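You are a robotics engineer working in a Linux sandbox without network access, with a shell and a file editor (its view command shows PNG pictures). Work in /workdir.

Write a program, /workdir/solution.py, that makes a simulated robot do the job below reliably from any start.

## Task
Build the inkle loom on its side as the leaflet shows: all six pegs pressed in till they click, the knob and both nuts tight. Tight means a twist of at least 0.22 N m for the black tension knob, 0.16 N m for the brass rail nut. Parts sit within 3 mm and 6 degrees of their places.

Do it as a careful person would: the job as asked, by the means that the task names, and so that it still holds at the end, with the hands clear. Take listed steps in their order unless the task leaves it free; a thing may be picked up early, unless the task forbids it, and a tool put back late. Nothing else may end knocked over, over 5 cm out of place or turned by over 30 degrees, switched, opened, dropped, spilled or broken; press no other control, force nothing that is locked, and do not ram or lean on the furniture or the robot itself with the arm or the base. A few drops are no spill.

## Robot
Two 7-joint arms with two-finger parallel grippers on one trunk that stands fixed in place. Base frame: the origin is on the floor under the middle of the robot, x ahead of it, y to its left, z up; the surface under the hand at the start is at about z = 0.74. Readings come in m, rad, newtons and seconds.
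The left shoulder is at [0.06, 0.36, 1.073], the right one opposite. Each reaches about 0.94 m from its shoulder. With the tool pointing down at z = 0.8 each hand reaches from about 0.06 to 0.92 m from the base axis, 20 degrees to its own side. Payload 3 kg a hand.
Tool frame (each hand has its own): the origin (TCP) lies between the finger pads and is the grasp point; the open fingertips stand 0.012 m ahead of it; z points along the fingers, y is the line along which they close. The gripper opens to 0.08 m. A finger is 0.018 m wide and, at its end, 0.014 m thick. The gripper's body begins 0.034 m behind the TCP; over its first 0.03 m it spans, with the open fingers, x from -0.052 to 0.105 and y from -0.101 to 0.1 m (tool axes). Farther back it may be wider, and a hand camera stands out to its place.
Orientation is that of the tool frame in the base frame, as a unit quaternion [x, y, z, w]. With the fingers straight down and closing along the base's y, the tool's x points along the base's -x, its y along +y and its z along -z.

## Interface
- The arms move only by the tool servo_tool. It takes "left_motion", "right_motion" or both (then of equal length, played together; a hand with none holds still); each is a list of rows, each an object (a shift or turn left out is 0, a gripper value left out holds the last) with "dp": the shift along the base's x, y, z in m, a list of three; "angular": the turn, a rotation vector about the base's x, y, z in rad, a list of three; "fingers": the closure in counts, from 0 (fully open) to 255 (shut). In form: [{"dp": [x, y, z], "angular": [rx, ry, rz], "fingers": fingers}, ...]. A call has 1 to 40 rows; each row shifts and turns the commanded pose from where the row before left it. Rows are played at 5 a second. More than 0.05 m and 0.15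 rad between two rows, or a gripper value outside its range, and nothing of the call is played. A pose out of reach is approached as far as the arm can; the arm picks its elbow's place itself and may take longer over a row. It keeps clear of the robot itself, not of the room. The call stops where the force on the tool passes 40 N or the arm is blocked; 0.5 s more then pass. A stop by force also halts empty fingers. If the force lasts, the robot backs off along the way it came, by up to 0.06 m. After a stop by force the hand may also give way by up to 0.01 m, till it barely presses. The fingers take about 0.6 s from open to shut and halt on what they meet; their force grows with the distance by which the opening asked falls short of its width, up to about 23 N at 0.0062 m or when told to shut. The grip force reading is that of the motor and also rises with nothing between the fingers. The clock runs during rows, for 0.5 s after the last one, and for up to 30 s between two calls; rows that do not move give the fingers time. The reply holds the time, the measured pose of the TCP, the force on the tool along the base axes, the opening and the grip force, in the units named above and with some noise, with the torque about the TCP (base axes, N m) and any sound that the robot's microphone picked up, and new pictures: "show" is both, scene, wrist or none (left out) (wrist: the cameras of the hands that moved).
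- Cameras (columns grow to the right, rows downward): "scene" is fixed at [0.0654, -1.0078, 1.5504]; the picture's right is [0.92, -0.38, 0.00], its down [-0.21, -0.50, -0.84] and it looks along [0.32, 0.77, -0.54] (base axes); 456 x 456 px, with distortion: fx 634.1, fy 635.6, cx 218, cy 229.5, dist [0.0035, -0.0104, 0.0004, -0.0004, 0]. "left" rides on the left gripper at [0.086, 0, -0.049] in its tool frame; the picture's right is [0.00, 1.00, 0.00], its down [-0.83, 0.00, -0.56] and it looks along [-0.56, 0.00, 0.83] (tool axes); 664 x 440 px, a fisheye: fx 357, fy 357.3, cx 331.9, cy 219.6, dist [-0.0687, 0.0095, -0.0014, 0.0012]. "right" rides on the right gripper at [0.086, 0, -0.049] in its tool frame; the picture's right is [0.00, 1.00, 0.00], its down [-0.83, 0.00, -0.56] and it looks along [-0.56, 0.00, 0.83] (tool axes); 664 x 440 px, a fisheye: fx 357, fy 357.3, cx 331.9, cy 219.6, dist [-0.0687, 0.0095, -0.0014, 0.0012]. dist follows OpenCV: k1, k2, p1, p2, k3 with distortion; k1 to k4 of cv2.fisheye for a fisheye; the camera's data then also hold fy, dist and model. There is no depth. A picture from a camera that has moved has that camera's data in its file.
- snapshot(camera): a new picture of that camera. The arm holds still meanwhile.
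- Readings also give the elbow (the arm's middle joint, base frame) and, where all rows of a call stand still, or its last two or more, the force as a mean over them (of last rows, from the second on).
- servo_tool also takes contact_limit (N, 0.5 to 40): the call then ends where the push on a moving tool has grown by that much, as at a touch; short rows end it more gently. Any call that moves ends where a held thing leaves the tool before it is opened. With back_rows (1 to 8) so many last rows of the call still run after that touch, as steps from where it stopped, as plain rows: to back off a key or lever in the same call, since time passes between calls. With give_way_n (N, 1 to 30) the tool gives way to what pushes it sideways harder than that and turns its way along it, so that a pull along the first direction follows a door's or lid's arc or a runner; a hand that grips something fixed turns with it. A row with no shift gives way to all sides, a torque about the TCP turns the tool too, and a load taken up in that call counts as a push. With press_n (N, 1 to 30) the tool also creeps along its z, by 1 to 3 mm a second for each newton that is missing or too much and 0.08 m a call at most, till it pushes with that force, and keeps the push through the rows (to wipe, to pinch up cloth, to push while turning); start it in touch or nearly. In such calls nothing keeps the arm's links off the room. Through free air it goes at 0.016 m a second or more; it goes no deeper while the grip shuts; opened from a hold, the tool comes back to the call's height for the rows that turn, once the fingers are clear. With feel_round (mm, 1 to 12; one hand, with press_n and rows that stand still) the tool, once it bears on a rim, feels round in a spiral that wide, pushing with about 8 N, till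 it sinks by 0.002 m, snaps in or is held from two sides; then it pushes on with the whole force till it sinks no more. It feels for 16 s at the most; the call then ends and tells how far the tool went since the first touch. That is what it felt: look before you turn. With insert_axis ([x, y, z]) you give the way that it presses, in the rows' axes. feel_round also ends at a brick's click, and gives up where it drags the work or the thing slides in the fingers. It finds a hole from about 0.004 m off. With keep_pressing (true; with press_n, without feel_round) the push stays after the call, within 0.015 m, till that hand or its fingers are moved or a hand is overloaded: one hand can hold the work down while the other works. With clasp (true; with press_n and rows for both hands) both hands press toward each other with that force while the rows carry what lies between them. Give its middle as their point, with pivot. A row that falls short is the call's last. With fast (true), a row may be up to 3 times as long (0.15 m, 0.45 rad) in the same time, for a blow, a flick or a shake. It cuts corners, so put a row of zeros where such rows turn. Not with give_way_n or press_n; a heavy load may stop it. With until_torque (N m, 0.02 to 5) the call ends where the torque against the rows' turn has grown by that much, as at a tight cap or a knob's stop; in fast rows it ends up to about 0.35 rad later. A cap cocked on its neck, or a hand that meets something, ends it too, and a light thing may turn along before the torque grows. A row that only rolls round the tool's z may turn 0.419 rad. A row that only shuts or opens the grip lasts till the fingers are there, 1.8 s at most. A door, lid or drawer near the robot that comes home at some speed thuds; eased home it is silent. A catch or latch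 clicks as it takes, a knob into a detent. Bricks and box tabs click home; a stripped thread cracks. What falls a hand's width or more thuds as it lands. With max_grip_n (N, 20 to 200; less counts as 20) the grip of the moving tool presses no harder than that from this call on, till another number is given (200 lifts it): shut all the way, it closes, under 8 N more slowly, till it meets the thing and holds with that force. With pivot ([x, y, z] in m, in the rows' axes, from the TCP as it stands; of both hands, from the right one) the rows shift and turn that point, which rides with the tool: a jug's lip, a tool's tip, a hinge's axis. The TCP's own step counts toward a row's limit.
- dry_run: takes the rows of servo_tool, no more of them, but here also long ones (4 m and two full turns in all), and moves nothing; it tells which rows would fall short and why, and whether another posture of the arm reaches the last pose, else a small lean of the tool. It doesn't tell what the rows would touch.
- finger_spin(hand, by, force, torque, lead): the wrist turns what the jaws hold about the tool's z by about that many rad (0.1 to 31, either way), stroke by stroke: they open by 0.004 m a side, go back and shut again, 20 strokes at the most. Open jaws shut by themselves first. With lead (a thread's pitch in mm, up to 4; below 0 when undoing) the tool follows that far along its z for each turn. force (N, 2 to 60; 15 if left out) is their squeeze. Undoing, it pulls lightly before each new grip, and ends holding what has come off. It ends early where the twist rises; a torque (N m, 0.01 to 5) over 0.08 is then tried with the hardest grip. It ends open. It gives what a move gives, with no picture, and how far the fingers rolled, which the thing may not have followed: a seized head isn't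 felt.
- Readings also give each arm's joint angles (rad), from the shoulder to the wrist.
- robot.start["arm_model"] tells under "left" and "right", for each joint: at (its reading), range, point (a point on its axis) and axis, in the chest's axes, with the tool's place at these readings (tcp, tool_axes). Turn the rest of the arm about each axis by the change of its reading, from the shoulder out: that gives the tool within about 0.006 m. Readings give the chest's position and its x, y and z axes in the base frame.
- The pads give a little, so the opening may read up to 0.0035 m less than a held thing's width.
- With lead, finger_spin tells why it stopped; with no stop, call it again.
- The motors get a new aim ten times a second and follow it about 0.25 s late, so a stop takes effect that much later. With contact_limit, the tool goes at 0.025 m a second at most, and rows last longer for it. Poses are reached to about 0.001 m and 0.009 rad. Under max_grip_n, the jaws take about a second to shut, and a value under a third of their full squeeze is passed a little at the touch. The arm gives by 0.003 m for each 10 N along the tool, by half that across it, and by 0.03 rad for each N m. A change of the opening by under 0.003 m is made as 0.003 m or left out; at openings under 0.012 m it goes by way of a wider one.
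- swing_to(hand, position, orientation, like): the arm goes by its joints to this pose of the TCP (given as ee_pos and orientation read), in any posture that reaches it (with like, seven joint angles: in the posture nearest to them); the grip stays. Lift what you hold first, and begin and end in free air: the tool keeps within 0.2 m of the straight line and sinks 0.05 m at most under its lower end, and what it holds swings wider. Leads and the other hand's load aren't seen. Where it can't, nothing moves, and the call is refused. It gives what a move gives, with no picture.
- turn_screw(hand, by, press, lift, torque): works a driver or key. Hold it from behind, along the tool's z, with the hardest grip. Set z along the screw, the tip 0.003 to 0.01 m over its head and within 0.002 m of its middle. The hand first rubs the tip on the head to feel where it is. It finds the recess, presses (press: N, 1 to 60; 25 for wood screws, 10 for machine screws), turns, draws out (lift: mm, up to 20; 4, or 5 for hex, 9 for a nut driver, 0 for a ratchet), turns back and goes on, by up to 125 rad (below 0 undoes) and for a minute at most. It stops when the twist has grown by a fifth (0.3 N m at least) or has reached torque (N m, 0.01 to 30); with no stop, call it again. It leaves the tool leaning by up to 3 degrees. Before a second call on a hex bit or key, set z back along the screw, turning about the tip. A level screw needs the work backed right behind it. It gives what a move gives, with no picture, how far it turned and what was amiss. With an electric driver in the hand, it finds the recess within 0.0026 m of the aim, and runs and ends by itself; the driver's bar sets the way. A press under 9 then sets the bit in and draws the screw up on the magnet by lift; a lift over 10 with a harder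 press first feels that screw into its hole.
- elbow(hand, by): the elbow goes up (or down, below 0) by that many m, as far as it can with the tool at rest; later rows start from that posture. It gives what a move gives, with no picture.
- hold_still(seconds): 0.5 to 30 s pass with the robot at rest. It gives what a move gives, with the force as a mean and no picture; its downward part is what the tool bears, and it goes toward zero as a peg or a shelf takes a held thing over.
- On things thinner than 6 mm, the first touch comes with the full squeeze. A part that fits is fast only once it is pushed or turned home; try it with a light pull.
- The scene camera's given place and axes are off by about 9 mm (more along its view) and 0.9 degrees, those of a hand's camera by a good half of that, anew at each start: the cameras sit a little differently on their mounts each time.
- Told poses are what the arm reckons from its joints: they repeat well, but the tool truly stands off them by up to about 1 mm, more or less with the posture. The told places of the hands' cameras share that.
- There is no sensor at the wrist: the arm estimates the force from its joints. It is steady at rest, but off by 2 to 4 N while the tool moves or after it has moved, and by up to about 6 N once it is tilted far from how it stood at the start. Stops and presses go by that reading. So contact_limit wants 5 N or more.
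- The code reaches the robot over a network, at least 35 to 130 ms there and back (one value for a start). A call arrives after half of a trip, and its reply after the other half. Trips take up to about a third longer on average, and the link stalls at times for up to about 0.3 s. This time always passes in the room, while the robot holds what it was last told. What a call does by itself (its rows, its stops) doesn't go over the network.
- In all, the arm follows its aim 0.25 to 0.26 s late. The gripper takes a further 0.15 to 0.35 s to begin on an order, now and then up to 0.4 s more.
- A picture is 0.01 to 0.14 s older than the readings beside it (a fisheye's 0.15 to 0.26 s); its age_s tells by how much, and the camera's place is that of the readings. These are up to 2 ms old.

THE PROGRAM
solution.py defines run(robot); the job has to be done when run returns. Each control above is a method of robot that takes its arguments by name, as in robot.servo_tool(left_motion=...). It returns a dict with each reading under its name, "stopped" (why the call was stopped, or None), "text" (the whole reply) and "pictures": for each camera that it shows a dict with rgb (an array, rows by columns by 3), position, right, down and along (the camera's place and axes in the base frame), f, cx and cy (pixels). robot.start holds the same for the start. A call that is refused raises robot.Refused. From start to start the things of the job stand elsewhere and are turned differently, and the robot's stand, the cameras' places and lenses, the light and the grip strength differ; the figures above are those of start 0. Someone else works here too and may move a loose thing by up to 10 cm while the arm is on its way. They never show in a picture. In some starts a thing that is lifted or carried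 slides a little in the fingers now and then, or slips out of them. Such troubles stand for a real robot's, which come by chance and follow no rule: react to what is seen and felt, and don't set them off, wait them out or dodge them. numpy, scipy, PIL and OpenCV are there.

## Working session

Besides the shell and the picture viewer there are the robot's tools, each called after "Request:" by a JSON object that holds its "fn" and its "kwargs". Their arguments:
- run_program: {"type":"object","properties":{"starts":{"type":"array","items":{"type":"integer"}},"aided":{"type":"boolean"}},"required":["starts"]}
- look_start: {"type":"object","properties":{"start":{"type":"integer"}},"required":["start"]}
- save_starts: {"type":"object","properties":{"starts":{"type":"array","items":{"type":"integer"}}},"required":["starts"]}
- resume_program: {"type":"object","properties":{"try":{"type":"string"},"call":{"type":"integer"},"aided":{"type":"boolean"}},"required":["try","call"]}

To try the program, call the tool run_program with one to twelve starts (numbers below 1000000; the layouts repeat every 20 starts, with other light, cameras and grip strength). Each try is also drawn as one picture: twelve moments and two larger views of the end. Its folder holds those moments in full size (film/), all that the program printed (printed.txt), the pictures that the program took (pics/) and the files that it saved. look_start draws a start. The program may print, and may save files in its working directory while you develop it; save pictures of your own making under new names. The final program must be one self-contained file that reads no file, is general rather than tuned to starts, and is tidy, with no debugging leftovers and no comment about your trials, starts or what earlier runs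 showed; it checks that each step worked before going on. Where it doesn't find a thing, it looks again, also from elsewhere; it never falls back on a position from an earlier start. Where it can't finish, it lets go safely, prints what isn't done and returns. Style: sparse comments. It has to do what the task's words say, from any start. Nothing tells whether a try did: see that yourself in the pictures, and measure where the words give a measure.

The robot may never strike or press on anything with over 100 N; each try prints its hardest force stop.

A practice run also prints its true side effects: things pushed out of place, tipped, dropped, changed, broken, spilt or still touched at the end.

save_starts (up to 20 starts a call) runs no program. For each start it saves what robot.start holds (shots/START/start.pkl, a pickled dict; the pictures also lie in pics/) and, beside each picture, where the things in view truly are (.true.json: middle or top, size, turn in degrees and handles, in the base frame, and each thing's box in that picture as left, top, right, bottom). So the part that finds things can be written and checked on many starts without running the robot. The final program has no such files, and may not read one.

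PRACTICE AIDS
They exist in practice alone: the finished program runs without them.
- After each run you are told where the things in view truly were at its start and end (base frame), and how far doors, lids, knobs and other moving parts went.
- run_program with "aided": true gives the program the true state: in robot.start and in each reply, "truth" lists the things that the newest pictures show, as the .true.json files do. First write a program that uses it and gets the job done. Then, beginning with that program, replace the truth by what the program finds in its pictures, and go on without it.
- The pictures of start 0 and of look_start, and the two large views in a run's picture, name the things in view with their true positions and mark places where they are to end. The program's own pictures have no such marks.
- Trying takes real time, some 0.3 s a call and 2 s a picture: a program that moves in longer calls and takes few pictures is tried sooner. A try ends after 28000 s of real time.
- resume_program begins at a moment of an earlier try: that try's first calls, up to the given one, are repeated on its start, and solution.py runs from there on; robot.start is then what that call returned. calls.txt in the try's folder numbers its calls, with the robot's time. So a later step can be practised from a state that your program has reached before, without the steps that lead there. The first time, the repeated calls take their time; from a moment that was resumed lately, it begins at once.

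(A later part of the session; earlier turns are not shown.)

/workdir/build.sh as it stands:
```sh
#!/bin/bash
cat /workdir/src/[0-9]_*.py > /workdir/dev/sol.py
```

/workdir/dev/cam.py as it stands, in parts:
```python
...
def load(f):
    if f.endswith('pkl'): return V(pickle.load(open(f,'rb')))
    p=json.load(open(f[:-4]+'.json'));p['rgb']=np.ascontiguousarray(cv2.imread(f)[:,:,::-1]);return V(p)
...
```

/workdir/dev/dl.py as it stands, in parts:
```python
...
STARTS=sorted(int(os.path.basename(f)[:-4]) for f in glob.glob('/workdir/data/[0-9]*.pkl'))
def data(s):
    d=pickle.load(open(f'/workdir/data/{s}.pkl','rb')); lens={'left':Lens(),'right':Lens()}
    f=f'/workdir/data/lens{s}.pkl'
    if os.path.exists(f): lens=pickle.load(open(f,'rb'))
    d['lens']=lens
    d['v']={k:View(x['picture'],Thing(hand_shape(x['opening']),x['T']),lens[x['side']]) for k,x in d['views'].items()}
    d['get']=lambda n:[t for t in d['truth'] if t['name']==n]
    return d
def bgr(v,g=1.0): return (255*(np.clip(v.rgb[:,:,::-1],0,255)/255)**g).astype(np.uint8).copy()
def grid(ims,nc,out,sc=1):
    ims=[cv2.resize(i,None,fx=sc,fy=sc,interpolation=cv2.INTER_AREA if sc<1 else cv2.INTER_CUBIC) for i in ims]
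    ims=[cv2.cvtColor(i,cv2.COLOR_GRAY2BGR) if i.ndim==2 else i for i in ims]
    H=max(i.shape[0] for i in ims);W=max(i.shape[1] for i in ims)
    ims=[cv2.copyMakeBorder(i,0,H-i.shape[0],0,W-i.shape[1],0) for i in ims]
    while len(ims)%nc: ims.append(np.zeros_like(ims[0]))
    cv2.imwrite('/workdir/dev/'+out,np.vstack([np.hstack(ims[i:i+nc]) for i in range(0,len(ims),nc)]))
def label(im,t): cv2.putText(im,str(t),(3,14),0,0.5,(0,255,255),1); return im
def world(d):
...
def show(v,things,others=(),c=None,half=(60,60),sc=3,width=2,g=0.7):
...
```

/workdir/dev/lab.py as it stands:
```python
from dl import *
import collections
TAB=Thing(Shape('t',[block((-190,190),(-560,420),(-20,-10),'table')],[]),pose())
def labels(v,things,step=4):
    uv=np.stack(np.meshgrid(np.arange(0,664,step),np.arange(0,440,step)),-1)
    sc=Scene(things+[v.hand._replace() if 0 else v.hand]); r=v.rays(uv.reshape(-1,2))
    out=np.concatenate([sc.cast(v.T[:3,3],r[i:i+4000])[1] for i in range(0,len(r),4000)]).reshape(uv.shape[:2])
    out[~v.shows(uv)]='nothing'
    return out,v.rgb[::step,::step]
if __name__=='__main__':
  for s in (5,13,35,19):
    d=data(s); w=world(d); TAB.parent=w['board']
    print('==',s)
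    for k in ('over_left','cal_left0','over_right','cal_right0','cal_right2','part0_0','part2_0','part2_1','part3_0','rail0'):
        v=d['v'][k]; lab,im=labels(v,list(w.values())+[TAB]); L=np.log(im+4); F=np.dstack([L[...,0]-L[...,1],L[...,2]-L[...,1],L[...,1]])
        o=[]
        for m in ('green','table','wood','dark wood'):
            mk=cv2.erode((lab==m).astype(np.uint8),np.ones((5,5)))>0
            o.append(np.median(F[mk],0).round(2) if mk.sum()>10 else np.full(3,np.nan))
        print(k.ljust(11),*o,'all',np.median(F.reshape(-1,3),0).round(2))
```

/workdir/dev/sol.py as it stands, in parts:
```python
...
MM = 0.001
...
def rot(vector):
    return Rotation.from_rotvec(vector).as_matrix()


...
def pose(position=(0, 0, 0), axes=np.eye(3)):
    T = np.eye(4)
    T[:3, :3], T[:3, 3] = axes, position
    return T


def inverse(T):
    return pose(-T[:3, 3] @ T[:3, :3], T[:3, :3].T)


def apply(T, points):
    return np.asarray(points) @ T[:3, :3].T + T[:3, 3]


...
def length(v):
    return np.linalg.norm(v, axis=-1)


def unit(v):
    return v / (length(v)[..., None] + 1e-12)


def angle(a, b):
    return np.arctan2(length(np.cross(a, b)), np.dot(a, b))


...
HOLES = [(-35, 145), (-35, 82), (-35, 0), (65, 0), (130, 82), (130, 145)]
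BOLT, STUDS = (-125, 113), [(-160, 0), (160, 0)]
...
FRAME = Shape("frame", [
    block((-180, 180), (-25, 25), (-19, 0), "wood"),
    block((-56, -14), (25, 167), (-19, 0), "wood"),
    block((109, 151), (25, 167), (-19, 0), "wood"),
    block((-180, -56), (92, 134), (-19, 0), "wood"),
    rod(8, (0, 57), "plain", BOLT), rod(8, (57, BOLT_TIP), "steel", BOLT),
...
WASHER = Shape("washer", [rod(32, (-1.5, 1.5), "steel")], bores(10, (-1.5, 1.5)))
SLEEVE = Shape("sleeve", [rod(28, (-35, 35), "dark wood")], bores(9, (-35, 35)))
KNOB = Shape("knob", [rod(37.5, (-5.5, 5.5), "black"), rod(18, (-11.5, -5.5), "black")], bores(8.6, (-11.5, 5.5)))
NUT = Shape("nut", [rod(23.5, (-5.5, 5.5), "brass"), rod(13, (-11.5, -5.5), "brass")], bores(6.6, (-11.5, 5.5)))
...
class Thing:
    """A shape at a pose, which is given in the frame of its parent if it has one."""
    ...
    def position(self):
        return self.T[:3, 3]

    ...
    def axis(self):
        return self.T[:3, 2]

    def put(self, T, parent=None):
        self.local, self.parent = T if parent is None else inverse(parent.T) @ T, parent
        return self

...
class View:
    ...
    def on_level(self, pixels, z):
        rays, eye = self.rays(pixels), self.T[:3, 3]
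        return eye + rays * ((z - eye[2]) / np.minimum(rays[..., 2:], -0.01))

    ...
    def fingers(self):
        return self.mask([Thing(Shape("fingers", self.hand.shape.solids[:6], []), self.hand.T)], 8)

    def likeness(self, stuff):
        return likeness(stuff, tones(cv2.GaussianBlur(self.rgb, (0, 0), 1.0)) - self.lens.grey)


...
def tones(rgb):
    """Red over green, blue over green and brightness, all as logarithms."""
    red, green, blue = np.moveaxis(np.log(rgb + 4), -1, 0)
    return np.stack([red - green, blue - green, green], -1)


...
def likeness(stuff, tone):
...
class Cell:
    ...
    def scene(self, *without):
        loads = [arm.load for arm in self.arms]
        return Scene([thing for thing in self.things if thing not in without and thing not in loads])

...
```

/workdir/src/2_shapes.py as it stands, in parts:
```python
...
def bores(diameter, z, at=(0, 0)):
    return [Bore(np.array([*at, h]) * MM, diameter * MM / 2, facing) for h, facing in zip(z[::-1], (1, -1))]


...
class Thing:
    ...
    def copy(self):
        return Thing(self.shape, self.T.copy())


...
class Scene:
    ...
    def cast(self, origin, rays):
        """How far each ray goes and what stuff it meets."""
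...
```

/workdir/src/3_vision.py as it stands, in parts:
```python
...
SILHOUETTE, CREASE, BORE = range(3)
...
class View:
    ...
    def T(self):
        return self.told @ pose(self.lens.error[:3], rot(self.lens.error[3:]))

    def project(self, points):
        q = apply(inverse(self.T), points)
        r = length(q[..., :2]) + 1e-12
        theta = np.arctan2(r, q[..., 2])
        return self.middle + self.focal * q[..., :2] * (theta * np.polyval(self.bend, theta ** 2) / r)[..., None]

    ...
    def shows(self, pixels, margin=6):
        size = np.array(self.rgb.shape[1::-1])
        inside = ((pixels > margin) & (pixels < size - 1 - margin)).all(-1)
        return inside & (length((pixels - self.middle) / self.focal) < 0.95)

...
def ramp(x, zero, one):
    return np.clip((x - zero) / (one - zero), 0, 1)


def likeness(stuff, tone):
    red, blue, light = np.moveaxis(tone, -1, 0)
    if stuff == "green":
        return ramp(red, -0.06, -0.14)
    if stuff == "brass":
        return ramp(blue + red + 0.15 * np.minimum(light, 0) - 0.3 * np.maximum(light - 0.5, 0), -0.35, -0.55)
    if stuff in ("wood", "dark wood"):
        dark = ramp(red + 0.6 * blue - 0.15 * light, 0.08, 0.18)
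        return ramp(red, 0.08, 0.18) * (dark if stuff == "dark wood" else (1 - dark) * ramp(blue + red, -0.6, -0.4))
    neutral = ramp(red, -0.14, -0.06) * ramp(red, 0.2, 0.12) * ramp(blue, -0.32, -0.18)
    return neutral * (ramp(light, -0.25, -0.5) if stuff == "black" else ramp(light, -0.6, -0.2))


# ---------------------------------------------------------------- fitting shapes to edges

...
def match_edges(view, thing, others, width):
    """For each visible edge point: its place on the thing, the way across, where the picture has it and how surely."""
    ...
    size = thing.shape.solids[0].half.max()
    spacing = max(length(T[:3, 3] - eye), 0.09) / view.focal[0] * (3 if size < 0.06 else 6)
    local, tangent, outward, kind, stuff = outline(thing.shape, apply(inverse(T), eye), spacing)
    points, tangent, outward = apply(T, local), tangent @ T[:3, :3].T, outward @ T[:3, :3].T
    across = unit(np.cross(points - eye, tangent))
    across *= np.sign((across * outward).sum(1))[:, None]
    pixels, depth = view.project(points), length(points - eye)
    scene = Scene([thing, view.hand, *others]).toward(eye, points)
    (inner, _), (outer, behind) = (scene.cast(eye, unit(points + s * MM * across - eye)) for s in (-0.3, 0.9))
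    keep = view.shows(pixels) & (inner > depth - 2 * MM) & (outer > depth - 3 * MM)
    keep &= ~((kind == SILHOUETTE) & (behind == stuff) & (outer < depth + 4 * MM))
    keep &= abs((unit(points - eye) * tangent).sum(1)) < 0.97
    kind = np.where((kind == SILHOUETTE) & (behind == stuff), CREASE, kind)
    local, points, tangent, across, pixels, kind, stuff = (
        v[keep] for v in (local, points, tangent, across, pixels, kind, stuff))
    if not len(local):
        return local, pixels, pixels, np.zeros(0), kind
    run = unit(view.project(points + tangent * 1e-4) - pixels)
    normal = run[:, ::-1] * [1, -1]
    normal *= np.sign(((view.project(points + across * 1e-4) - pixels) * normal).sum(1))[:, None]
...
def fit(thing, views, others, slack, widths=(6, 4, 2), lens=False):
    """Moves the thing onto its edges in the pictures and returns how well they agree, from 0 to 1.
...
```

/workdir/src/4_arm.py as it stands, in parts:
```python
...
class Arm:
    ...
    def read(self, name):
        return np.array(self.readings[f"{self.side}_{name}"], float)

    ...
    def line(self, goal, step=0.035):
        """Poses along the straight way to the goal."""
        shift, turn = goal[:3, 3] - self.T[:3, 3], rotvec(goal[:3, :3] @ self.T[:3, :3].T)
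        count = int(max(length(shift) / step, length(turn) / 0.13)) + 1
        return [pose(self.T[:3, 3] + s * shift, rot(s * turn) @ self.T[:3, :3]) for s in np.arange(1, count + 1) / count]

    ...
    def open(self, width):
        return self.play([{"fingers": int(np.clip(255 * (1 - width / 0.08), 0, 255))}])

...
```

View /workdir/dev/a.png

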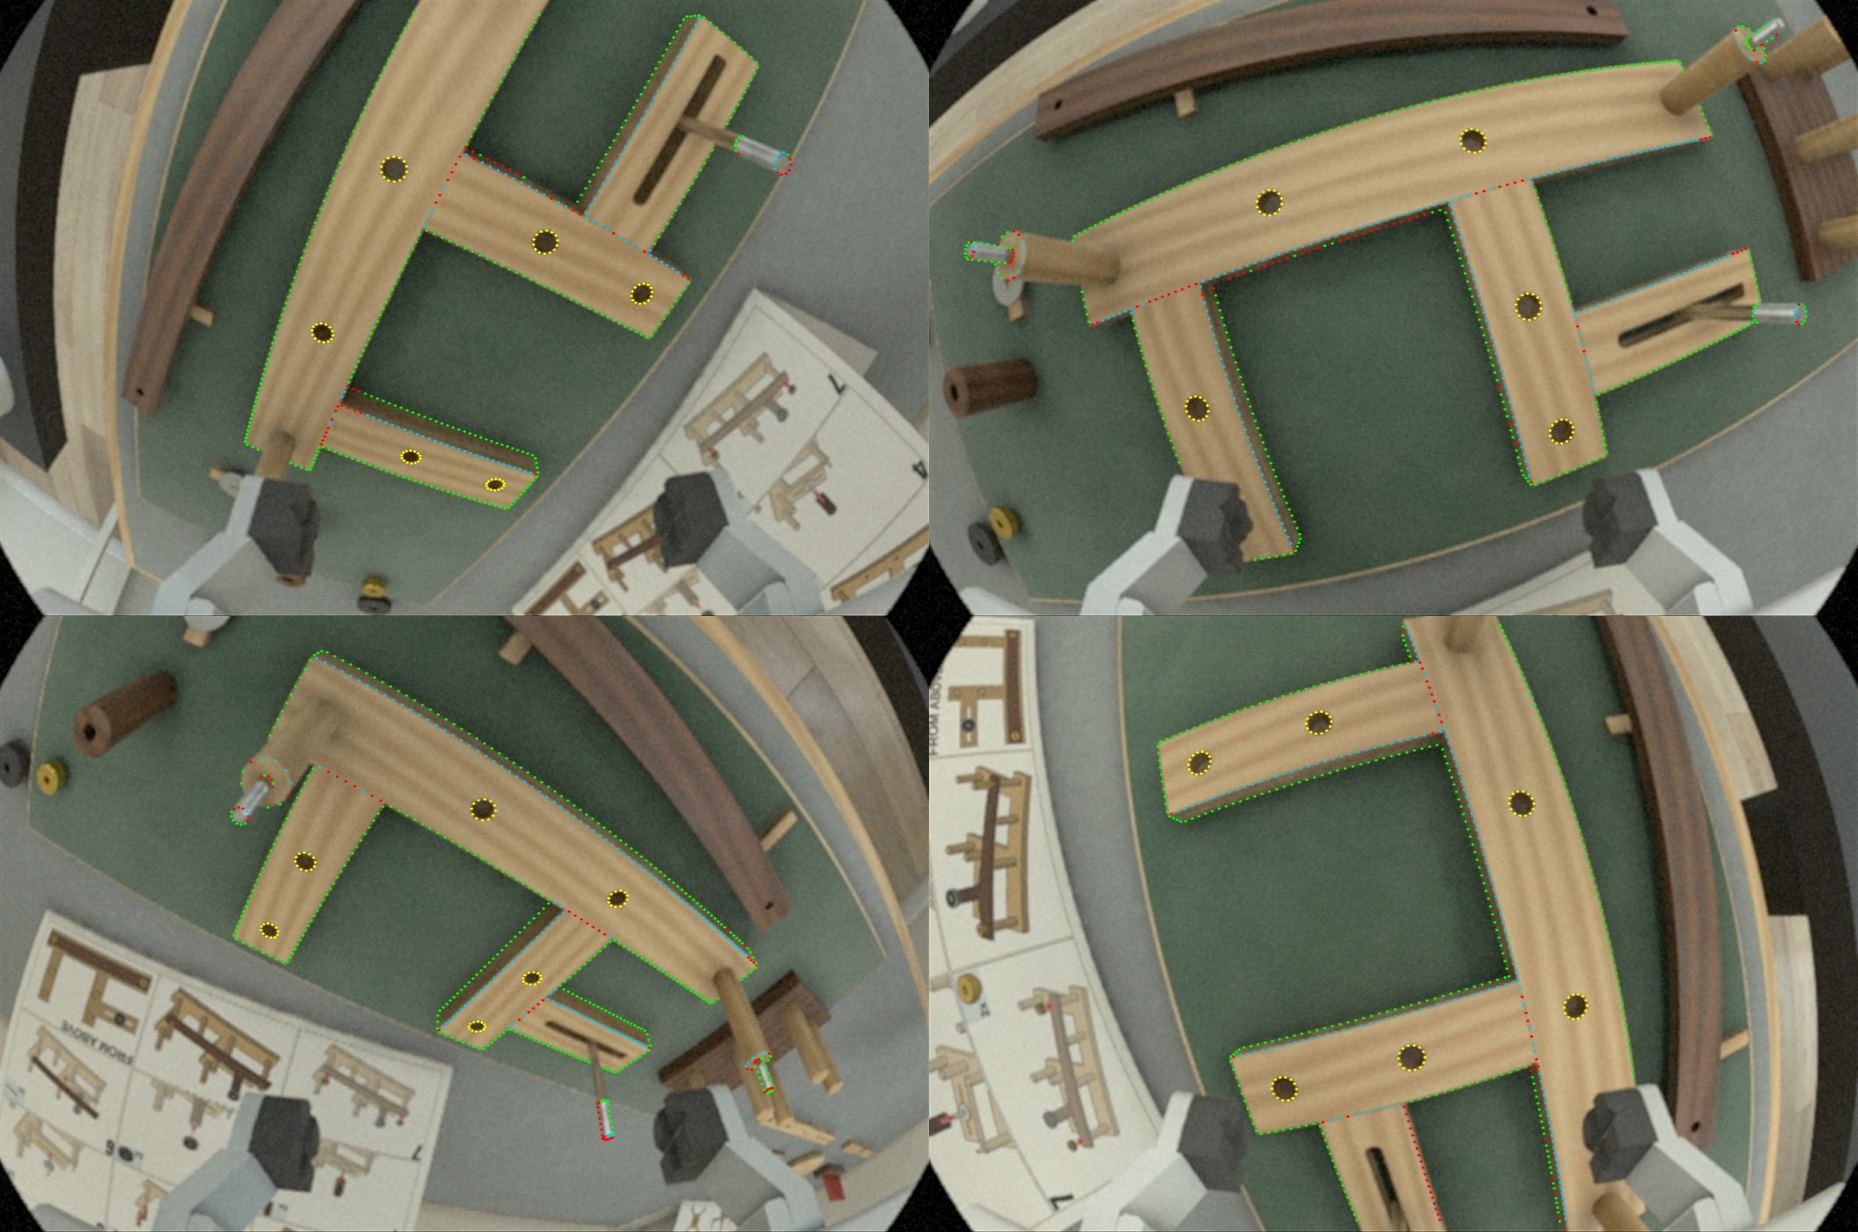

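```bash
cd /workdir/src
python3 - <<'EOF'
s=open('3_vision.py').read()
s=s.replace('''    (inner, _), (outer, behind) = (scene.cast(eye, unit(points + s * MM * across - eye)) for s in (-0.3, 0.9))
    keep = view.shows(pixels) & (inner > depth - 2 * MM) & (outer > depth - 3 * MM)
    keep &= ~((kind == SILHOUETTE) & (behind == stuff) & (outer < depth + 4 * MM))
''','''    reach, behind = scene.cast(eye, unit(points + 0.9 * MM * across - eye))
    keep = view.shows(pixels) & (reach > depth - 3 * MM)
    keep &= ~((kind == SILHOUETTE) & (behind == stuff) & (reach < depth + 4 * MM))
''')
open('3_vision.py','w').write(s)
EOF
../build.sh; cd ../dev
cat > dims.py <<'EOF'
from dl import *
import collections
def resid(acc,t,v,others,width=3):
    local,n,seen,w,kind=match_edges(v,t,others,width)
    if not len(local): return
    P=apply(t.T,local); sp=v.project(P[:,None]+np.eye(4,3,-1)*1e-5); pull=((sp[:,1:]-sp[:,:1])@n[...,None])[...,0]*1e5@t.T[:3,:3]
    miss=((seen-sp[:,0])*n).sum(1)
    acc.append(np.c_[local*1000,pull/1000,miss,w,kind])
if __name__=='__main__':
  acc=[]
  for s in STARTS:
    d=data(s); w=world(d); V=d['v']
    for side in ('left','right'):
        f=w['frame'].copy(); vs=[V[f'cal_{side}{k}'] for k in range(5)]
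        fit(f,vs,[],(20,20,2,0.3,0.3,6),(8,5,3,2))
        for v in vs: resid(acc,f,v,[])
  A=np.vstack(acc); A=A[A[:,7]>0.35]
  def solve(m,name,cols):
    B=A[m]
    if len(B)<30: return
    J=np.c_[B[:,[3+c for c in cols]],np.ones(len(B))] if len(cols)>1 else B[:,[3+cols[0]]]
    w=np.ones(len(B))
    for _ in range(5):
        x=np.linalg.lstsq(J*w[:,None],B[:,6]*w,rcond=None)[0]; r=B[:,6]-J@x; w=1/np.sqrt(1+(r/0.5)**2)
    print(name,len(B),x.round(2),'rms',np.median(abs(r)).round(2))
  for h in HOLES: solve((A[:,8]==2)&(length(A[:,:2]-h)<7),f'hole{h}',[0,1,2])
  solve((length(A[:,:2]-BOLT)<4.1)&(A[:,2]>58)&(A[:,2]<85),'bolt',[0,1])
  solve((length(A[:,:2]-BOLT)<4.1)&(A[:,2]>85.5),'bolt tip',[2])
  for h in STUDS:
    solve((length(A[:,:2]-h)<3.1)&(A[:,2]>81)&(A[:,2]<103.9),f'stud{h}',[0,1]); solve((length(A[:,:2]-h)<3.1)&(A[:,2]>103.9),'tip',[2])
    solve((length(A[:,:2]-h)<9.6)&(A[:,2]>1)&(A[:,2]<79.9),f'post{h}',[0,1]); solve((length(A[:,:2]-h)<9.6)&(abs(A[:,2]-80)<.01),'top',[2])
  for i,sd in enumerate(FRAME.solids[:4]):
    for ax in (0,1):
      for sg in (-1,1):
        c=(sd.centre[ax]+sg*sd.half[ax])*1000; on=(abs(A[:,ax]-c)<.01)&(abs(A[:,1-ax]-sd.centre[1-ax]*1000)<sd.half[1-ax]*1000-.01)
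        solve(on&(A[:,2]==0)&(A[:,8]==0),f'box{i} {"uv"[ax]}={c:.0f} top sil',[ax]); solve(on&(A[:,2]==0)&(A[:,8]==1),'      crease',[ax]); solve(on&(A[:,2]<-17.9)&(A[:,8]==0),'      bottom dz',[2])
EOF
python3 dims.py
```

```text
hole(-35, 145) 1614 [-0.08  0.01 -0.13  0.01] rms 0.17
hole(-35, 82) 1614 [-0.01 -0.   -0.17 -0.03] rms 0.16
hole(-35, 0) 1614 [ 0.01  0.06 -0.06  0.25] rms 0.16
hole(65, 0) 1614 [ 0.    0.01 -0.08  0.26] rms 0.18
hole(130, 82) 1614 [-0.03 -0.   -0.15  0.01] rms 0.15
hole(130, 145) 1394 [ 0.05 -0.02 -0.07  0.07] rms 0.16
bolt 726 [ 0.16 -0.08  0.13] rms 0.29
bolt tip 603 [-0.3] rms 0.93
stud(-160, 0) 368 [-0.05 -0.03 -0.18] rms 0.66
tip 286 [-0.54] rms 0.8
post(-160, 0) 2341 [ 0.   -0.04 -0.08] rms 0.17
top 597 [-0.74] rms 0.33
stud(160, 0) 473 [-0.11  0.12 -0.17] rms 0.41
tip 432 [-0.65] rms 1.2
post(160, 0) 2632 [-0.03  0.02 -0.08] rms 0.21
top 734 [-0.91] rms 0.32
box0 u=-180 top sil 497 [-0.14] rms 0.15
box0 u=180 top sil 639 [0.12] rms 0.15
box0 v=-25 top sil 7327 [-0.12] rms 0.1
      crease 1258 [-0.09] rms 0.18
      bottom dz 1608 [0.14] rms 0.17
box0 v=25 top sil 2315 [0.2] rms 0.13
      crease 4819 [0.13] rms 0.17
      bottom dz 4110 [-0.11] rms 0.16
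box1 u=-56 top sil 1868 [0.02] rms 0.12
      crease 1197 [-0.1] rms 0.71
      bottom dz 514 [1.02] rms 0.36
box1 u=-14 top sil 1137 [0.] rms 0.11
      crease 2635 [-0.] rms 0.16
      bottom dz 2428 [0.4] rms 0.16
      crease 367 [0.26] rms 0.95
box1 v=167 top sil 1056 [0.06] rms 0.12
      bottom dz 51 [0.42] rms 0.17
box2 u=109 top sil 717 [-0.08] rms 0.15
      crease 2597 [0.03] rms 0.12
      bottom dz 3089 [0.5] rms 0.16
box2 u=151 top sil 3470 [-0.02] rms 0.11
      crease 96 [-0.09] rms 0.13
      bottom dz 43 [15.56] rms 0.07
      crease 235 [0.19] rms 1.0
box2 v=167 top sil 865 [0.04] rms 0.12
      bottom dz 51 [0.55] rms 0.28
box3 u=-180 top sil 623 [-0.03] rms 0.12
      crease 690 [-0.73] rms 0.25
box3 v=92 top sil 601 [0.08] rms 0.12
      crease 1434 [-0.14] rms 0.18
      bottom dz 2335 [0.67] rms 0.42
box3 v=134 top sil 2362 [-0.05] rms 0.11
      crease 201 [-0.05] rms 0.13
      bottom dz 385 [0.77] rms 0.26
```

```bash
cd /workdir/src
cat >> 3_vision.py <<'EOF'
def blobs(view, shape, known, z):
    """Places at height z of the patches that have the shape's colour and about its size, with their likelihood."""
    like = view.likeness(shape.solids[0].stuff)
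    free = view.shows(np.mgrid[:like.shape[1], :like.shape[0]].T) & ~view.fingers() & ~view.mask(known, 2)
    mask = cv2.morphologyEx(np.uint8((like > 0.5) & free), cv2.MORPH_OPEN, np.ones((4, 4)))
    count, labels, stats, middles = cv2.connectedComponentsWithStats(mask)
    width, height = 2 * shape.solids[0].half[1:]
    found = []
    for k in range(1, count):
        place = view.on_level(middles[k], z)
        area = stats[k, 4] * (length(place - view.T[:3, 3]) / view.focal[0]) ** 2 / (0.8 * width * max(width, height))
        if 0.2 < area < 3:
            found.append((place, like[labels == k].mean() * min(area, 1, 1.5 / area)))
    return found


def overlap(thing, view, like, known):
    """How well the thing's silhouette covers its colour, from 0 to 1."""
    mask = view.mask([thing])
    near = (cv2.dilate(np.uint8(mask), np.ones((17, 17))) > 0) & ~(known & ~mask)
    return like[mask].sum() / (mask.sum() + like[near & ~mask].sum() + 1e-6)


def recognise(shape, views, guess, others):
    """Finds a round part near the guess, however it lies. Returns it and how well it fits."""
    stuff = shape.solids[0].stuff
    alike = [thing for thing in others if thing.shape.solids[0].stuff == stuff]
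    normal, right = 0.002 * np.diag([1.0, 1, 10]), 0.002 * np.array([1, 1, 10]) * guess
    for view in views:
        places = [place for place, _ in blobs(view, shape, alike, guess[2]) if length(place - guess) < 0.04]
        if places:
            ray = unit(min(places, key=lambda place: length(place - guess)) - view.T[:3, 3])
            across = np.eye(3) - np.outer(ray, ray)
            normal, right = normal + across, right + across @ view.T[:3, 3]
    middle = np.linalg.solve(normal, right)
    tilts = {"sleeve": (0, 90), "washer": (0,), "peg": (0, 90)}.get(shape.name, (0, 40, 90, 180))
    trials = []
    for tilt in np.radians(tilts):
        for yaw in np.radians(np.arange(0, 360, 30 if 0 < tilt < 3 else 360)):
            axes = rot(Z * yaw) @ rot(Y * tilt)
            trials.append(Thing(shape, pose(middle - axes @ shape.solids[0].centre, axes)))
    colours = [(view, view.likeness(stuff), view.mask(alike, 2)) for view in views]

    def cover(thing):
        return np.mean([overlap(thing, *colour) for colour in colours])

    lying = sorted((thing for thing in trials if abs(thing.axis[2]) < 0.99), key=cover)
    scored = []
    for thing in [thing for thing in trials if thing not in lying] + lying[-8:]:
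        quality = fit(thing, views, others, (6, 6, 6, 20, 20, 20), (8, 5, 3, 2))
        scored.append((quality * np.sqrt(cover(thing)), thing))
    scored.sort(key=lambda pair: -pair[0])
    global DEBUG; DEBUG = scored
    return scored[0][::-1]


EOF
../build.sh; cd ../dev
cat > t.py <<'EOF'
from dl import *
import sol
from dims import resid
ims=[]; RES={}
for s in STARTS:
    d=data(s); w=world(d); V=d['v']; known=[t for k,t in w.items() if not k.startswith('part') and k!='board']
    for i,p in enumerate(d['parts']):
        t=w[f'part{i}']; vs=[V[f'part{i}_{k}'] for k in range(2)]; t0=time.time()
        ov=V['over_right']; bl=[(a,b) for a,b in blobs(ov,t.shape,known,t.position[2]) if abs(apply(inverse(w['board'].T),a))[0]<0.2 and abs(apply(inverse(w['board'].T),a))[1]<0.57]
        th,q=recognise(t.shape,vs,t.position+[0.005,-0.005,0],known+[w['board']])
        alt=[(round(a,2),round(np.degrees(angle(b.axis,Z)))) for a,b in sol.DEBUG if min(angle(b.axis,th.axis),np.pi-angle(b.axis,th.axis) if t.shape.name in('sleeve','washer') else 9)>0.3][:1]
        c=th.position-th.axis*0.003*(t.shape in (KNOB,NUT))
        print(s,t.shape.name,'q%.2f'%q,'tilt',p['tilt'],round(np.degrees(angle(th.axis,Z)),1),((c-p['centre'])*1000).round(1),alt,'blobs',[(round(length(a-t.position)*1000),round(float(b),2)) for a,b in bl])
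        RES[s,i]=th.T
        if p['tilt']>3 or s==19: ims+=[label(show(v,[th],known,half=(42,42),sc=2.2),s) for v in vs]
pickle.dump(RES,open('parts.pkl','wb'))
grid(ims,10,'a.png')
EOF
time python3 t.py
```

```text
2 washer q0.53 tilt 0 0.8 [-0.2 -0.5 -0.1] [] blobs [(1, 0.94)]
2 sleeve q0.28 tilt 0 0.4 [ 0.1 -0.9 13.4] [(np.float64(0.04), 82)] blobs [(3, 0.66)]
2 knob q0.51 tilt 0 2.7 [-0.2 -0.2  0.3] [(np.float64(0.4), 172)] blobs [(1, 0.88), (170, 0.24)]
2 nut q0.59 tilt 90 90.7 [-0.2 -0.2 -0.2] [(np.float64(0.33), 35)] blobs [(411, 0.32), (385, 0.29), (413, 0.24), (354, 0.44), (390, 0.44), (327, 0.62), (1, 0.58)]
2 nut q0.34 tilt 0 3.2 [ 0.3 -0.4 -0.1] [(np.float64(0.21), 30)] blobs [(329, 0.31), (305, 0.28), (321, 0.23), (261, 0.46), (282, 0.45), (223, 0.62), (147, 0.57)]
3 washer q0.71 tilt 0 1.0 [-0.1  0.7  0.4] [] blobs [(439, 0.81), (2, 0.92)]
3 sleeve q0.37 tilt 0 0.6 [0.1 0.9 9.3] [(np.float64(0.07), 77)] blobs [(3, 0.61)]
3 knob q0.54 tilt 0 1.9 [0.7 1.  0.5] [(np.float64(0.39), 171)] blobs [(3, 0.92)]
3 nut q0.58 tilt 180 176.6 [ 0.4  0.1 -0.9] [(np.float64(0.52), 2)] blobs [(300, 0.57), (336, 0.12), (364, 0.16), (3, 0.4), (386, 0.47), (416, 0.17), (359, 0.58), (411, 0.45)]
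3 nut q0.24 tilt 0 29.8 [ 4.1 -0.9  0.6] [(np.float64(0.12), 168)] blobs [(197, 0.54), (223, 0.11), (249, 0.16), (105, 0.38), (269, 0.49), (302, 0.16), (252, 0.55), (301, 0.43)]
4 washer q0.19 tilt 0 3.2 [0.7 1.  0.7] [] blobs [(359, 0.19), (2, 0.94)]
4 sleeve q0.71 tilt 90 90.9 [ 1.   1.2 -0.4] [(np.float64(0.11), 87)] blobs [(1, 0.95)]
4 knob q0.48 tilt 0 4.0 [1.1 1.  0.8] [(np.float64(0.31), 168)] blobs [(174, 0.71), (3, 0.85)]
4 nut q0.27 tilt 0 41.4 [ 5.8 -3.   2.1] [(np.float64(0.18), 31)] blobs [(267, 0.47), (218, 0.52)]
4 nut q0.33 tilt 0 2.7 [1.5 0.9 0.3] [(np.float64(0.12), 43)] blobs [(241, 0.47), (199, 0.52)]
5 washer q0.73 tilt 0 0.6 [ 0.  -0.3  0.7] [] blobs [(2, 0.92), (654, 1.0), (662, 1.0)]
5 sleeve q0.29 tilt 0 0.2 [-0.3 -0.3  9.5] [(np.float64(0.11), 91)] blobs [(3, 0.57)]
5 knob q0.43 tilt 10 12.5 [0.3 0.  0. ] [(np.float64(0.24), 34)] blobs [(5, 0.83)]
5 nut q0.28 tilt 0 61.9 [ 4.6 -5.7  5.1] [(np.float64(0.28), 98)] blobs [(267, 0.51), (337, 0.47), (378, 0.23), (385, 0.24), (430, 0.29)]
5 nut q0.33 tilt 0 3.2 [ 0.4 -0.6 -0.2] [(np.float64(0.11), 39)] blobs [(296, 0.51), (337, 0.47), (366, 0.23), (335, 0.24), (321, 0.29)]
6 washer q0.70 tilt 0 1.4 [ 1.  -0.1 -0.6] [] blobs [(3, 0.94)]
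6 sleeve q0.38 tilt 0 1.7 [ 0.3 -0.9  5.7] [(np.float64(0.08), 94)] blobs [(6, 0.56)]
6 knob q0.47 tilt 0 6.4 [ 0.4 -1.4  1.4] [(np.float64(0.4), 174)] blobs [(2, 0.9)]
6 nut q0.31 tilt 0 5.5 [1.5 0.1 0.1] [(np.float64(0.2), 37)] blobs [(158, 0.67), (159, 0.6), (146, 0.12), (194, 0.26), (134, 0.42), (292, 0.48)]
6 nut q0.60 tilt 0 2.3 [0.9 0.1 0.1] [(np.float64(0.44), 170)] blobs [(4, 0.7), (305, 0.6), (287, 0.13), (341, 0.27), (289, 0.45), (464, 0.51)]
11 washer q0.72 tilt 0 0.8 [-0.5  1.3  1.1] [] blobs [(4, 0.93), (655, 0.94), (671, 0.94)]
11 sleeve q0.35 tilt 0 0.2 [-0.1  1.   8.2] [(np.float64(0.11), 90)] blobs [(6, 0.73)]
11 knob q0.48 tilt 9 10.0 [-0.2  0.8 -0.6] [(np.float64(0.29), 173)] blobs [(7, 0.87)]
11 nut q0.20 tilt 0 33.3 [ 4.2 -1.3 -0.4] [(np.float64(0.11), 42)] blobs [(378, 0.28), (169, 0.3), (380, 0.59), (353, 0.54), (402, 0.39), (412, 0.45), (78, 0.17)]
11 nut q0.18 tilt 0 48.8 [ 4.5 -4.3  0.9] [(np.float64(0.11), 51)] blobs [(480, 0.28), (237, 0.3), (479, 0.59), (440, 0.54), (490, 0.39), (481, 0.45), (60, 0.17)]
13 washer q0.68 tilt 0 1.8 [-0.3  0.2  0.1] [] blobs [(606, 0.21), (1, 0.93)]
13 sleeve q0.42 tilt 0 0.5 [-0.6  0.7  8.2] [(np.float64(0.08), 94)] blobs [(4, 0.79)]
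13 knob q0.16 tilt 27 36.0 [ 7.5  0.9 -0.9] [(np.float64(0.1), 42)] blobs [(4, 0.93)]
13 nut q0.58 tilt 90 90.1 [-0.3  0.1  0.2] [(np.float64(0.34), 15)] blobs [(368, 0.66), (427, 0.71), (513, 0.38), (491, 0.38), (538, 0.34), (123, 0.14)]
13 nut q0.19 tilt 0 48.4 [ 5.3 -4.1  1.5] [(np.float64(0.15), 53)] blobs [(238, 0.64), (303, 0.69), (405, 0.37), (403, 0.37), (451, 0.33), (115, 0.13)]
14 washer q0.65 tilt 0 0.7 [-0.7 -0.1  1. ] [] blobs [(1, 0.94)]
14 sleeve q0.38 tilt 0 0.1 [0.6 0.2 8.9] [(np.float64(0.11), 94)] blobs [(5, 0.81)]
14 knob q0.48 tilt 0 3.1 [-0.7  1.1  1.1] [(np.float64(0.33), 173)] blobs [(2, 0.84)]
14 nut q0.23 tilt 0 29.5 [ 2.1 -3.5  0.9] [(np.float64(0.13), 53)] blobs [(421, 0.39), (423, 0.38), (173, 0.7), (264, 0.14)]
14 nut q0.49 tilt 90 96.8 [-0.3  0.4  1.3] [(np.float64(0.41), 41)] blobs [(508, 0.4), (504, 0.39), (133, 0.7), (264, 0.14)]
16 washer q0.58 tilt 0 0.5 [-0.5  0.4  0.9] [] blobs [(1, 0.94)]
16 sleeve q0.42 tilt 0 0.3 [-0.4  0.5  6.8] [(np.float64(0.11), 85)] blobs [(4, 0.7)]
16 knob q0.54 tilt 0 1.2 [-0.3  0.3  0.4] [(np.float64(0.39), 172)] blobs [(2, 0.9)]
16 nut q0.23 tilt 0 23.0 [ 1.9 -2.1  1. ] [(np.float64(0.2), 44)] blobs [(441, 0.23), (382, 0.2)]
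16 nut q0.70 tilt 0 2.7 [-0.   0.5  0.8] [(np.float64(0.52), 169)] blobs [(504, 0.24), (440, 0.21)]
18 washer q0.66 tilt 0 2.8 [0.6 0.5 0.5] [] blobs [(2, 0.93), (646, 0.96), (664, 1.0)]
18 sleeve q0.34 tilt 0 0.6 [-0.   0.8 11. ] [(np.float64(0.12), 95)] blobs [(3, 0.67)]
18 knob q0.50 tilt 30 30.3 [0.3 1.  0.8] [(np.float64(0.34), 13)] blobs [(4, 0.77), (380, 0.57)]
18 nut q0.21 tilt 0 43.2 [ 6.5 -4.2 -3.2] [(np.float64(0.15), 166)] blobs [(172, 0.14), (166, 0.13), (173, 0.14), (350, 0.51), (345, 0.15), (35, 0.13), (332, 0.38), (371, 0.18), (397, 0.17), (362, 0.52), (406, 0.66), (359, 0.61)]
18 nut q0.25 tilt 0 21.4 [ 2.9 -1.3  0.7] [(np.float64(0.19), 32)] blobs [(175, 0.14), (183, 0.13), (127, 0.14), (433, 0.51), (430, 0.15), (122, 0.13), (423, 0.38), (462, 0.18), (488, 0.17), (454, 0.52), (499, 0.66), (452, 0.61)]
19 washer q0.68 tilt 0 2.3 [-0.6  0.2  0.9] [] blobs [(2, 0.94)]
19 sleeve q0.36 tilt 0 0.2 [-0.3  0.2  9.6] [(np.float64(0.1), 84)] blobs [(3, 0.45)]
19 knob q0.19 tilt 0 167.7 [-5.   4.5  7.7] [(np.float64(0.14), 9)] blobs [(7, 0.94)]
19 nut q0.51 tilt 180 178.2 [-0.6 -0.1 -0.4] [(np.float64(0.49), 2)] blobs [(73, 0.74), (5, 0.47), (492, 0.15), (497, 0.19), (546, 0.15), (522, 0.15), (481, 0.18)]
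19 nut q0.31 tilt 0 7.9 [0.6 0.  0.9] [(np.float64(0.16), 59)] blobs [(209, 0.74), (169, 0.45), (444, 0.14), (425, 0.18), (436, 0.15), (411, 0.14), (357, 0.17)]
35 washer q0.58 tilt 0 2.1 [ 0.2 -0.5  0.5] [] blobs [(1, 0.93)]
35 sleeve q0.72 tilt 0 0.6 [ 0.6  0.3 -0.2] [(np.float64(0.13), 87)] blobs [(5, 0.8), (363, 0.48)]
35 knob q0.52 tilt 0 2.4 [ 0.1 -0.2  1.2] [(np.float64(0.39), 172)] blobs [(2, 0.84)]
35 nut q0.12 tilt 0 166.5 [ 1.2 15.3  1.6] [(np.float64(0.11), 43)] blobs [(283, 0.73), (323, 0.28), (346, 0.27), (370, 0.27), (284, 0.46), (300, 0.16), (344, 0.55), (331, 0.4), (288, 0.64)]
35 nut q0.34 tilt 0 6.9 [ 1.1 -1.3  1.2] [(np.float64(0.23), 19)] blobs [(313, 0.73), (346, 0.28), (367, 0.27), (388, 0.27), (303, 0.46), (316, 0.16), (356, 0.55), (329, 0.4), (269, 0.64)]
real	0m17.652s
user	0m16.428s
sys	0m1.446s
```

View /workdir/dev/a.png

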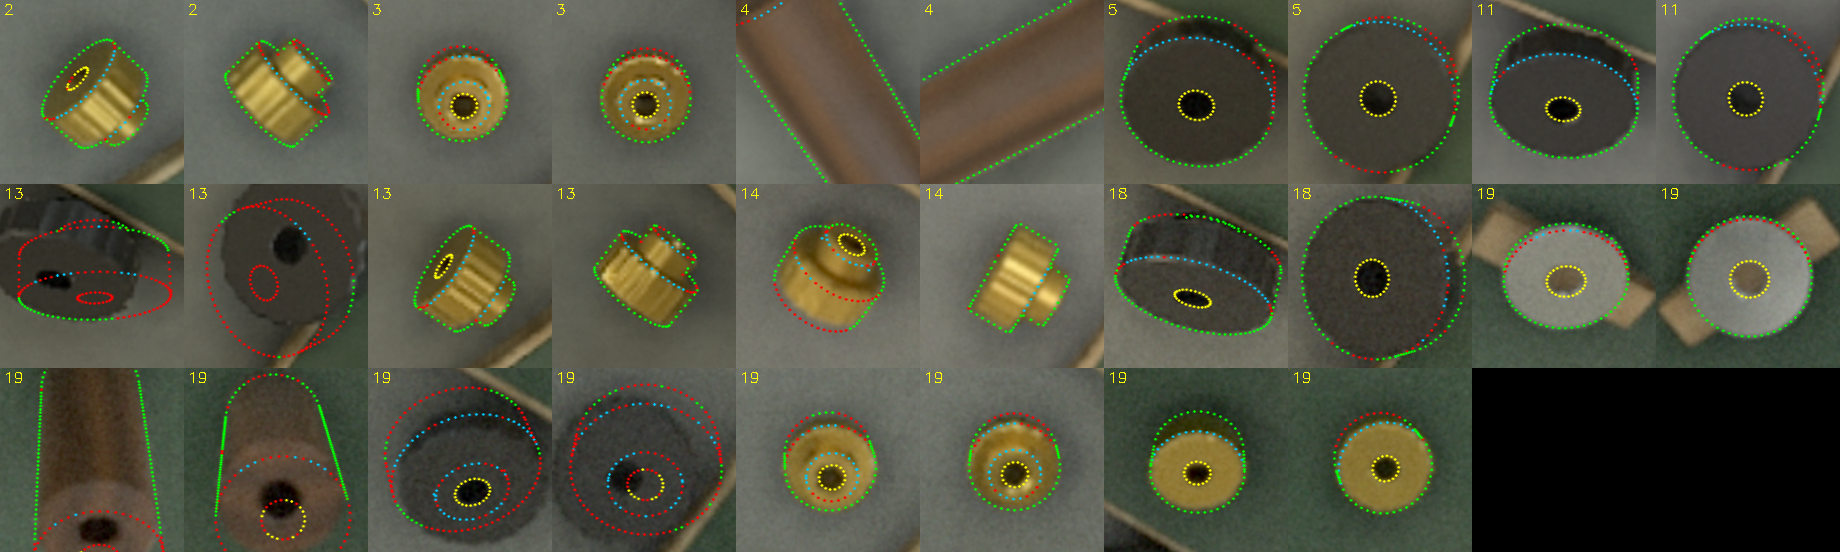

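```bash
cd /workdir/dev
cat > col.py <<'EOF'
from dl import *
import collections
from lab import TAB
P=pickle.load(open('parts.pkl','rb')); acc=collections.defaultdict(list); GOOD={}
for s in STARTS:
    d=data(s); w=world(d); V=d['v']; TAB.parent=w['board']
    fit(w['frame'],[V[f'cal_right{k}'] for k in range(5)],[],(20,20,2,0.3,0.3,6),(8,5,3,2))
    for i,p in enumerate(d['parts']):
        t=w[f'part{i}']; vs=[V[f'part{i}_{k}'] for k in range(2)]
        if p['tilt']>3:
            R=P[s,i][:3,:3]
            if (s,i)==(13,2): R=rot(X*0.47)
            t.put(pose(np.array(p['centre'])+R[:,2]*0.003*(t.shape in (KNOB,NUT)),R))
        fit(t,vs,[],(2,2,2)+((0,0,0) if p['tilt']<3 else (5,5,5)),(4,3,2)); GOOD[s,i]=t.T
    for k,v in V.items():
        if not (k.startswith('part') or k=='over_right' or k=='cal_right1'): continue
        T=tones(cv2.GaussianBlur(v.rgb,(0,0),1.0))-v.lens.grey
        M={n:v.mask([t]) for n,t in w.items()}; M['tab']=v.mask([TAB]); free=v.shows(np.mgrid[:664,:440].T)&~v.fingers()
        for n,t in list(w.items())+[('tab',TAB)]:
            if n in('holder',) or n.startswith('peg'): continue
            if n.startswith('part') and not (k.startswith(n) or k=='over_right'): continue
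            oth=[o for m,o in w.items() if m!=n and (m!='board' or n=='tab')]
            if n=='tab' and not k.startswith('part'): continue
            m=(cv2.erode(np.uint8(M[n]),np.ones((5,5) if n.startswith('part') else (15,15)))>0)&free&~v.mask(oth,3)
            if t.shape in (KNOB,NUT,SLEEVE,WASHER):
                uv=v.project(t.position+t.axis*t.shape.bores[0].centre[2]); m&=length(np.mgrid[:664,:440].T-uv)>(12 if k!='over_right' else 6)
            x=T[m]
            if len(x): acc[t.shape.name].append(x[np.random.randint(len(x),size=150)])
pickle.dump(GOOD,open('good.pkl','wb')); pickle.dump({k:np.vstack(v) for k,v in acc.items()},open('col.pkl','wb'))
cols=dict(board=(0,160,0),t=(130,130,130),frame=(60,170,240),rail=(0,0,200),sleeve=(200,0,200),knob=(0,0,0),nut=(0,220,220),washer=(255,100,0))
ims=[]
for ax in ((0,1),(0,2),(1,2)):
    im=np.full((600,600,3),255,np.uint8); rng=[(-0.5,0.8),(-1.5,0.4),(-2,1.4)]
    f=lambda x,a:((x-rng[a][0])/(rng[a][1]-rng[a][0])*600).astype(int)
    for g in np.arange(-2,1.5,0.2):
        x=f(np.array(g),ax[0]);y=599-f(np.array(g),ax[1]); cv2.line(im,(int(x),0),(int(x),600),(225,)*3);cv2.line(im,(0,int(y)),(600,int(y)),(225,)*3)
        cv2.putText(im,'%.1f'%g,(int(x),595),0,0.35,0);cv2.putText(im,'%.1f'%g,(0,int(y)),0,0.35,0)
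    for n,c in cols.items():
        x=np.vstack(acc[n]); x=x[np.random.randint(len(x),size=5000)]
        im[np.clip(599-f(x[:,ax[1]],ax[1]),0,599),np.clip(f(x[:,ax[0]],ax[0]),0,599)]=c
    ims.append(im)
grid(ims,3,'a.png')
EOF
python3 col.py
```

```text
(no output)
```

View /workdir/dev/a.png

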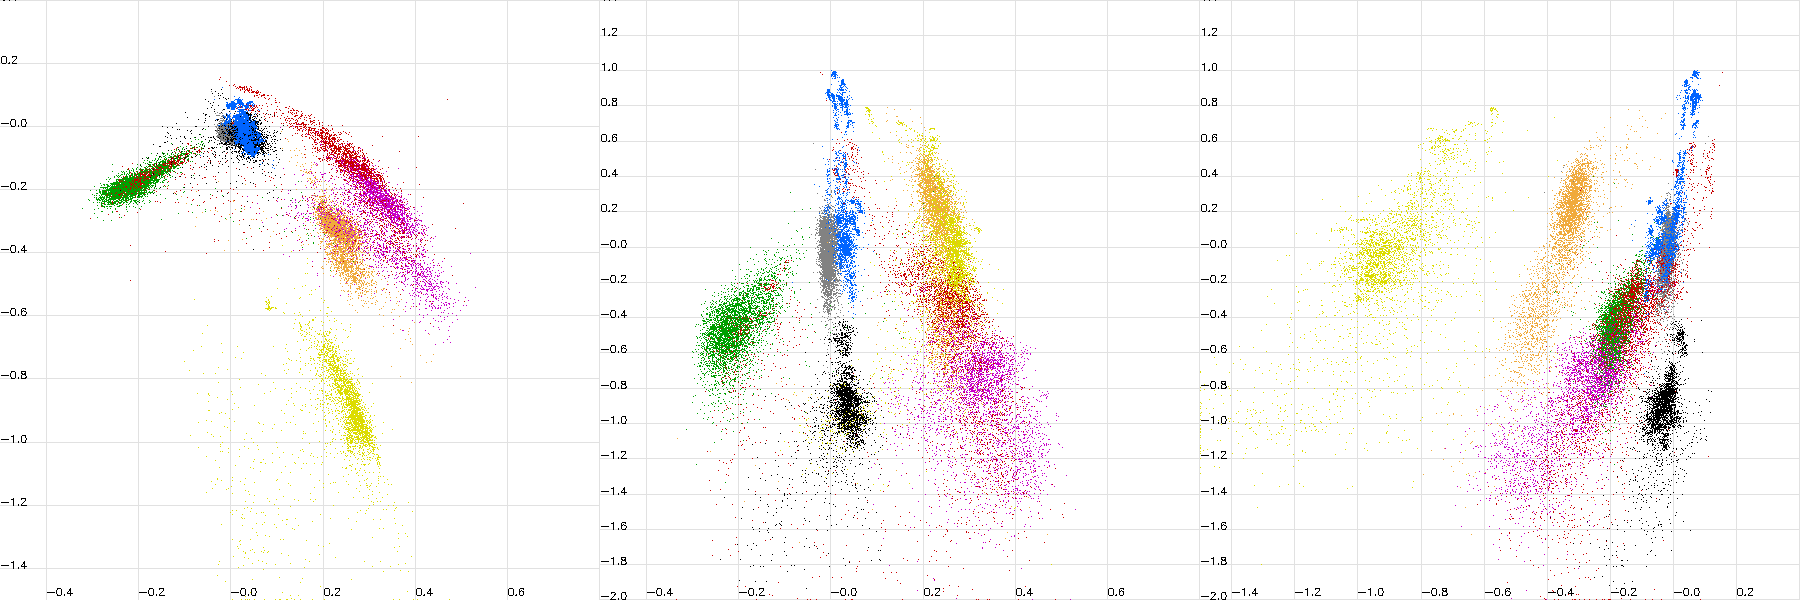

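```bash
cd /workdir/src
python3 - <<'EOF'
s=open('3_vision.py').read()
i=s.index('    if stuff == "brass":'); j=s.index('# ---------------------------------------------------------------- fitting')
s=s[:i]+'''    brass = ramp(blue - 0.2 * light, -0.5, -0.68)
    if stuff == "brass":
        return brass
    if stuff in ("wood", "dark wood"):
        dark = ramp(0.5 * red + 0.8 * blue - 0.35 * light, -0.1, 0.02)
        return ramp(red, 0.07, 0.16) * (dark if stuff == "dark wood" else (1 - dark) * (1 - brass))
    neutral = ramp(red, -0.13, -0.05) * ramp(red, 0.2, 0.12) * ramp(blue, -0.3, -0.16)
    return neutral * (ramp(light, -0.35, -0.6) if stuff == "black" else ramp(light, -0.6, -0.2))


'''+s[j:]
open('3_vision.py','w').write(s)
EOF
../build.sh; cd ../dev
cat > t.py <<'EOF'
from dl import *
C=pickle.load(open('col.pkl','rb'))
for k,x in C.items(): print(k.ljust(8),[ '%s %.2f'%(st,likeness(st,x).mean()) for st in ('green','wood','dark wood','brass','black','steel')])
ims=[]
for s,k in ((19,'over_right'),(13,'part2_0'),(5,'over_right')):
    v=data(s)['v'][k]
    ims+=[bgr(v,0.7),np.uint8(255*np.dstack([v.likeness('black'),v.likeness('brass'),v.likeness('dark wood')])),np.uint8(255*np.dstack([v.likeness('steel'),v.likeness('green'),v.likeness('wood')]))]
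grid(ims,3,'a.png',0.8)
EOF
python3 t.py
```

```text
frame    ['green 0.00', 'wood 0.87', 'dark wood 0.11', 'brass 0.00', 'black 0.00', 'steel 0.01']
board    ['green 0.96', 'wood 0.01', 'dark wood 0.00', 'brass 0.00', 'black 0.00', 'steel 0.02']
rail     ['green 0.11', 'wood 0.00', 'dark wood 0.78', 'brass 0.00', 'black 0.02', 'steel 0.10']
washer   ['green 0.00', 'wood 0.00', 'dark wood 0.00', 'brass 0.00', 'black 0.00', 'steel 1.00']
sleeve   ['green 0.00', 'wood 0.00', 'dark wood 0.99', 'brass 0.00', 'black 0.01', 'steel 0.00']
knob     ['green 0.02', 'wood 0.00', 'dark wood 0.01', 'brass 0.00', 'black 0.95', 'steel 0.02']
nut      ['green 0.00', 'wood 0.01', 'dark wood 0.00', 'brass 0.98', 'black 0.00', 'steel 0.00']
t        ['green 0.00', 'wood 0.00', 'dark wood 0.00', 'brass 0.00', 'black 0.01', 'steel 0.97']
```

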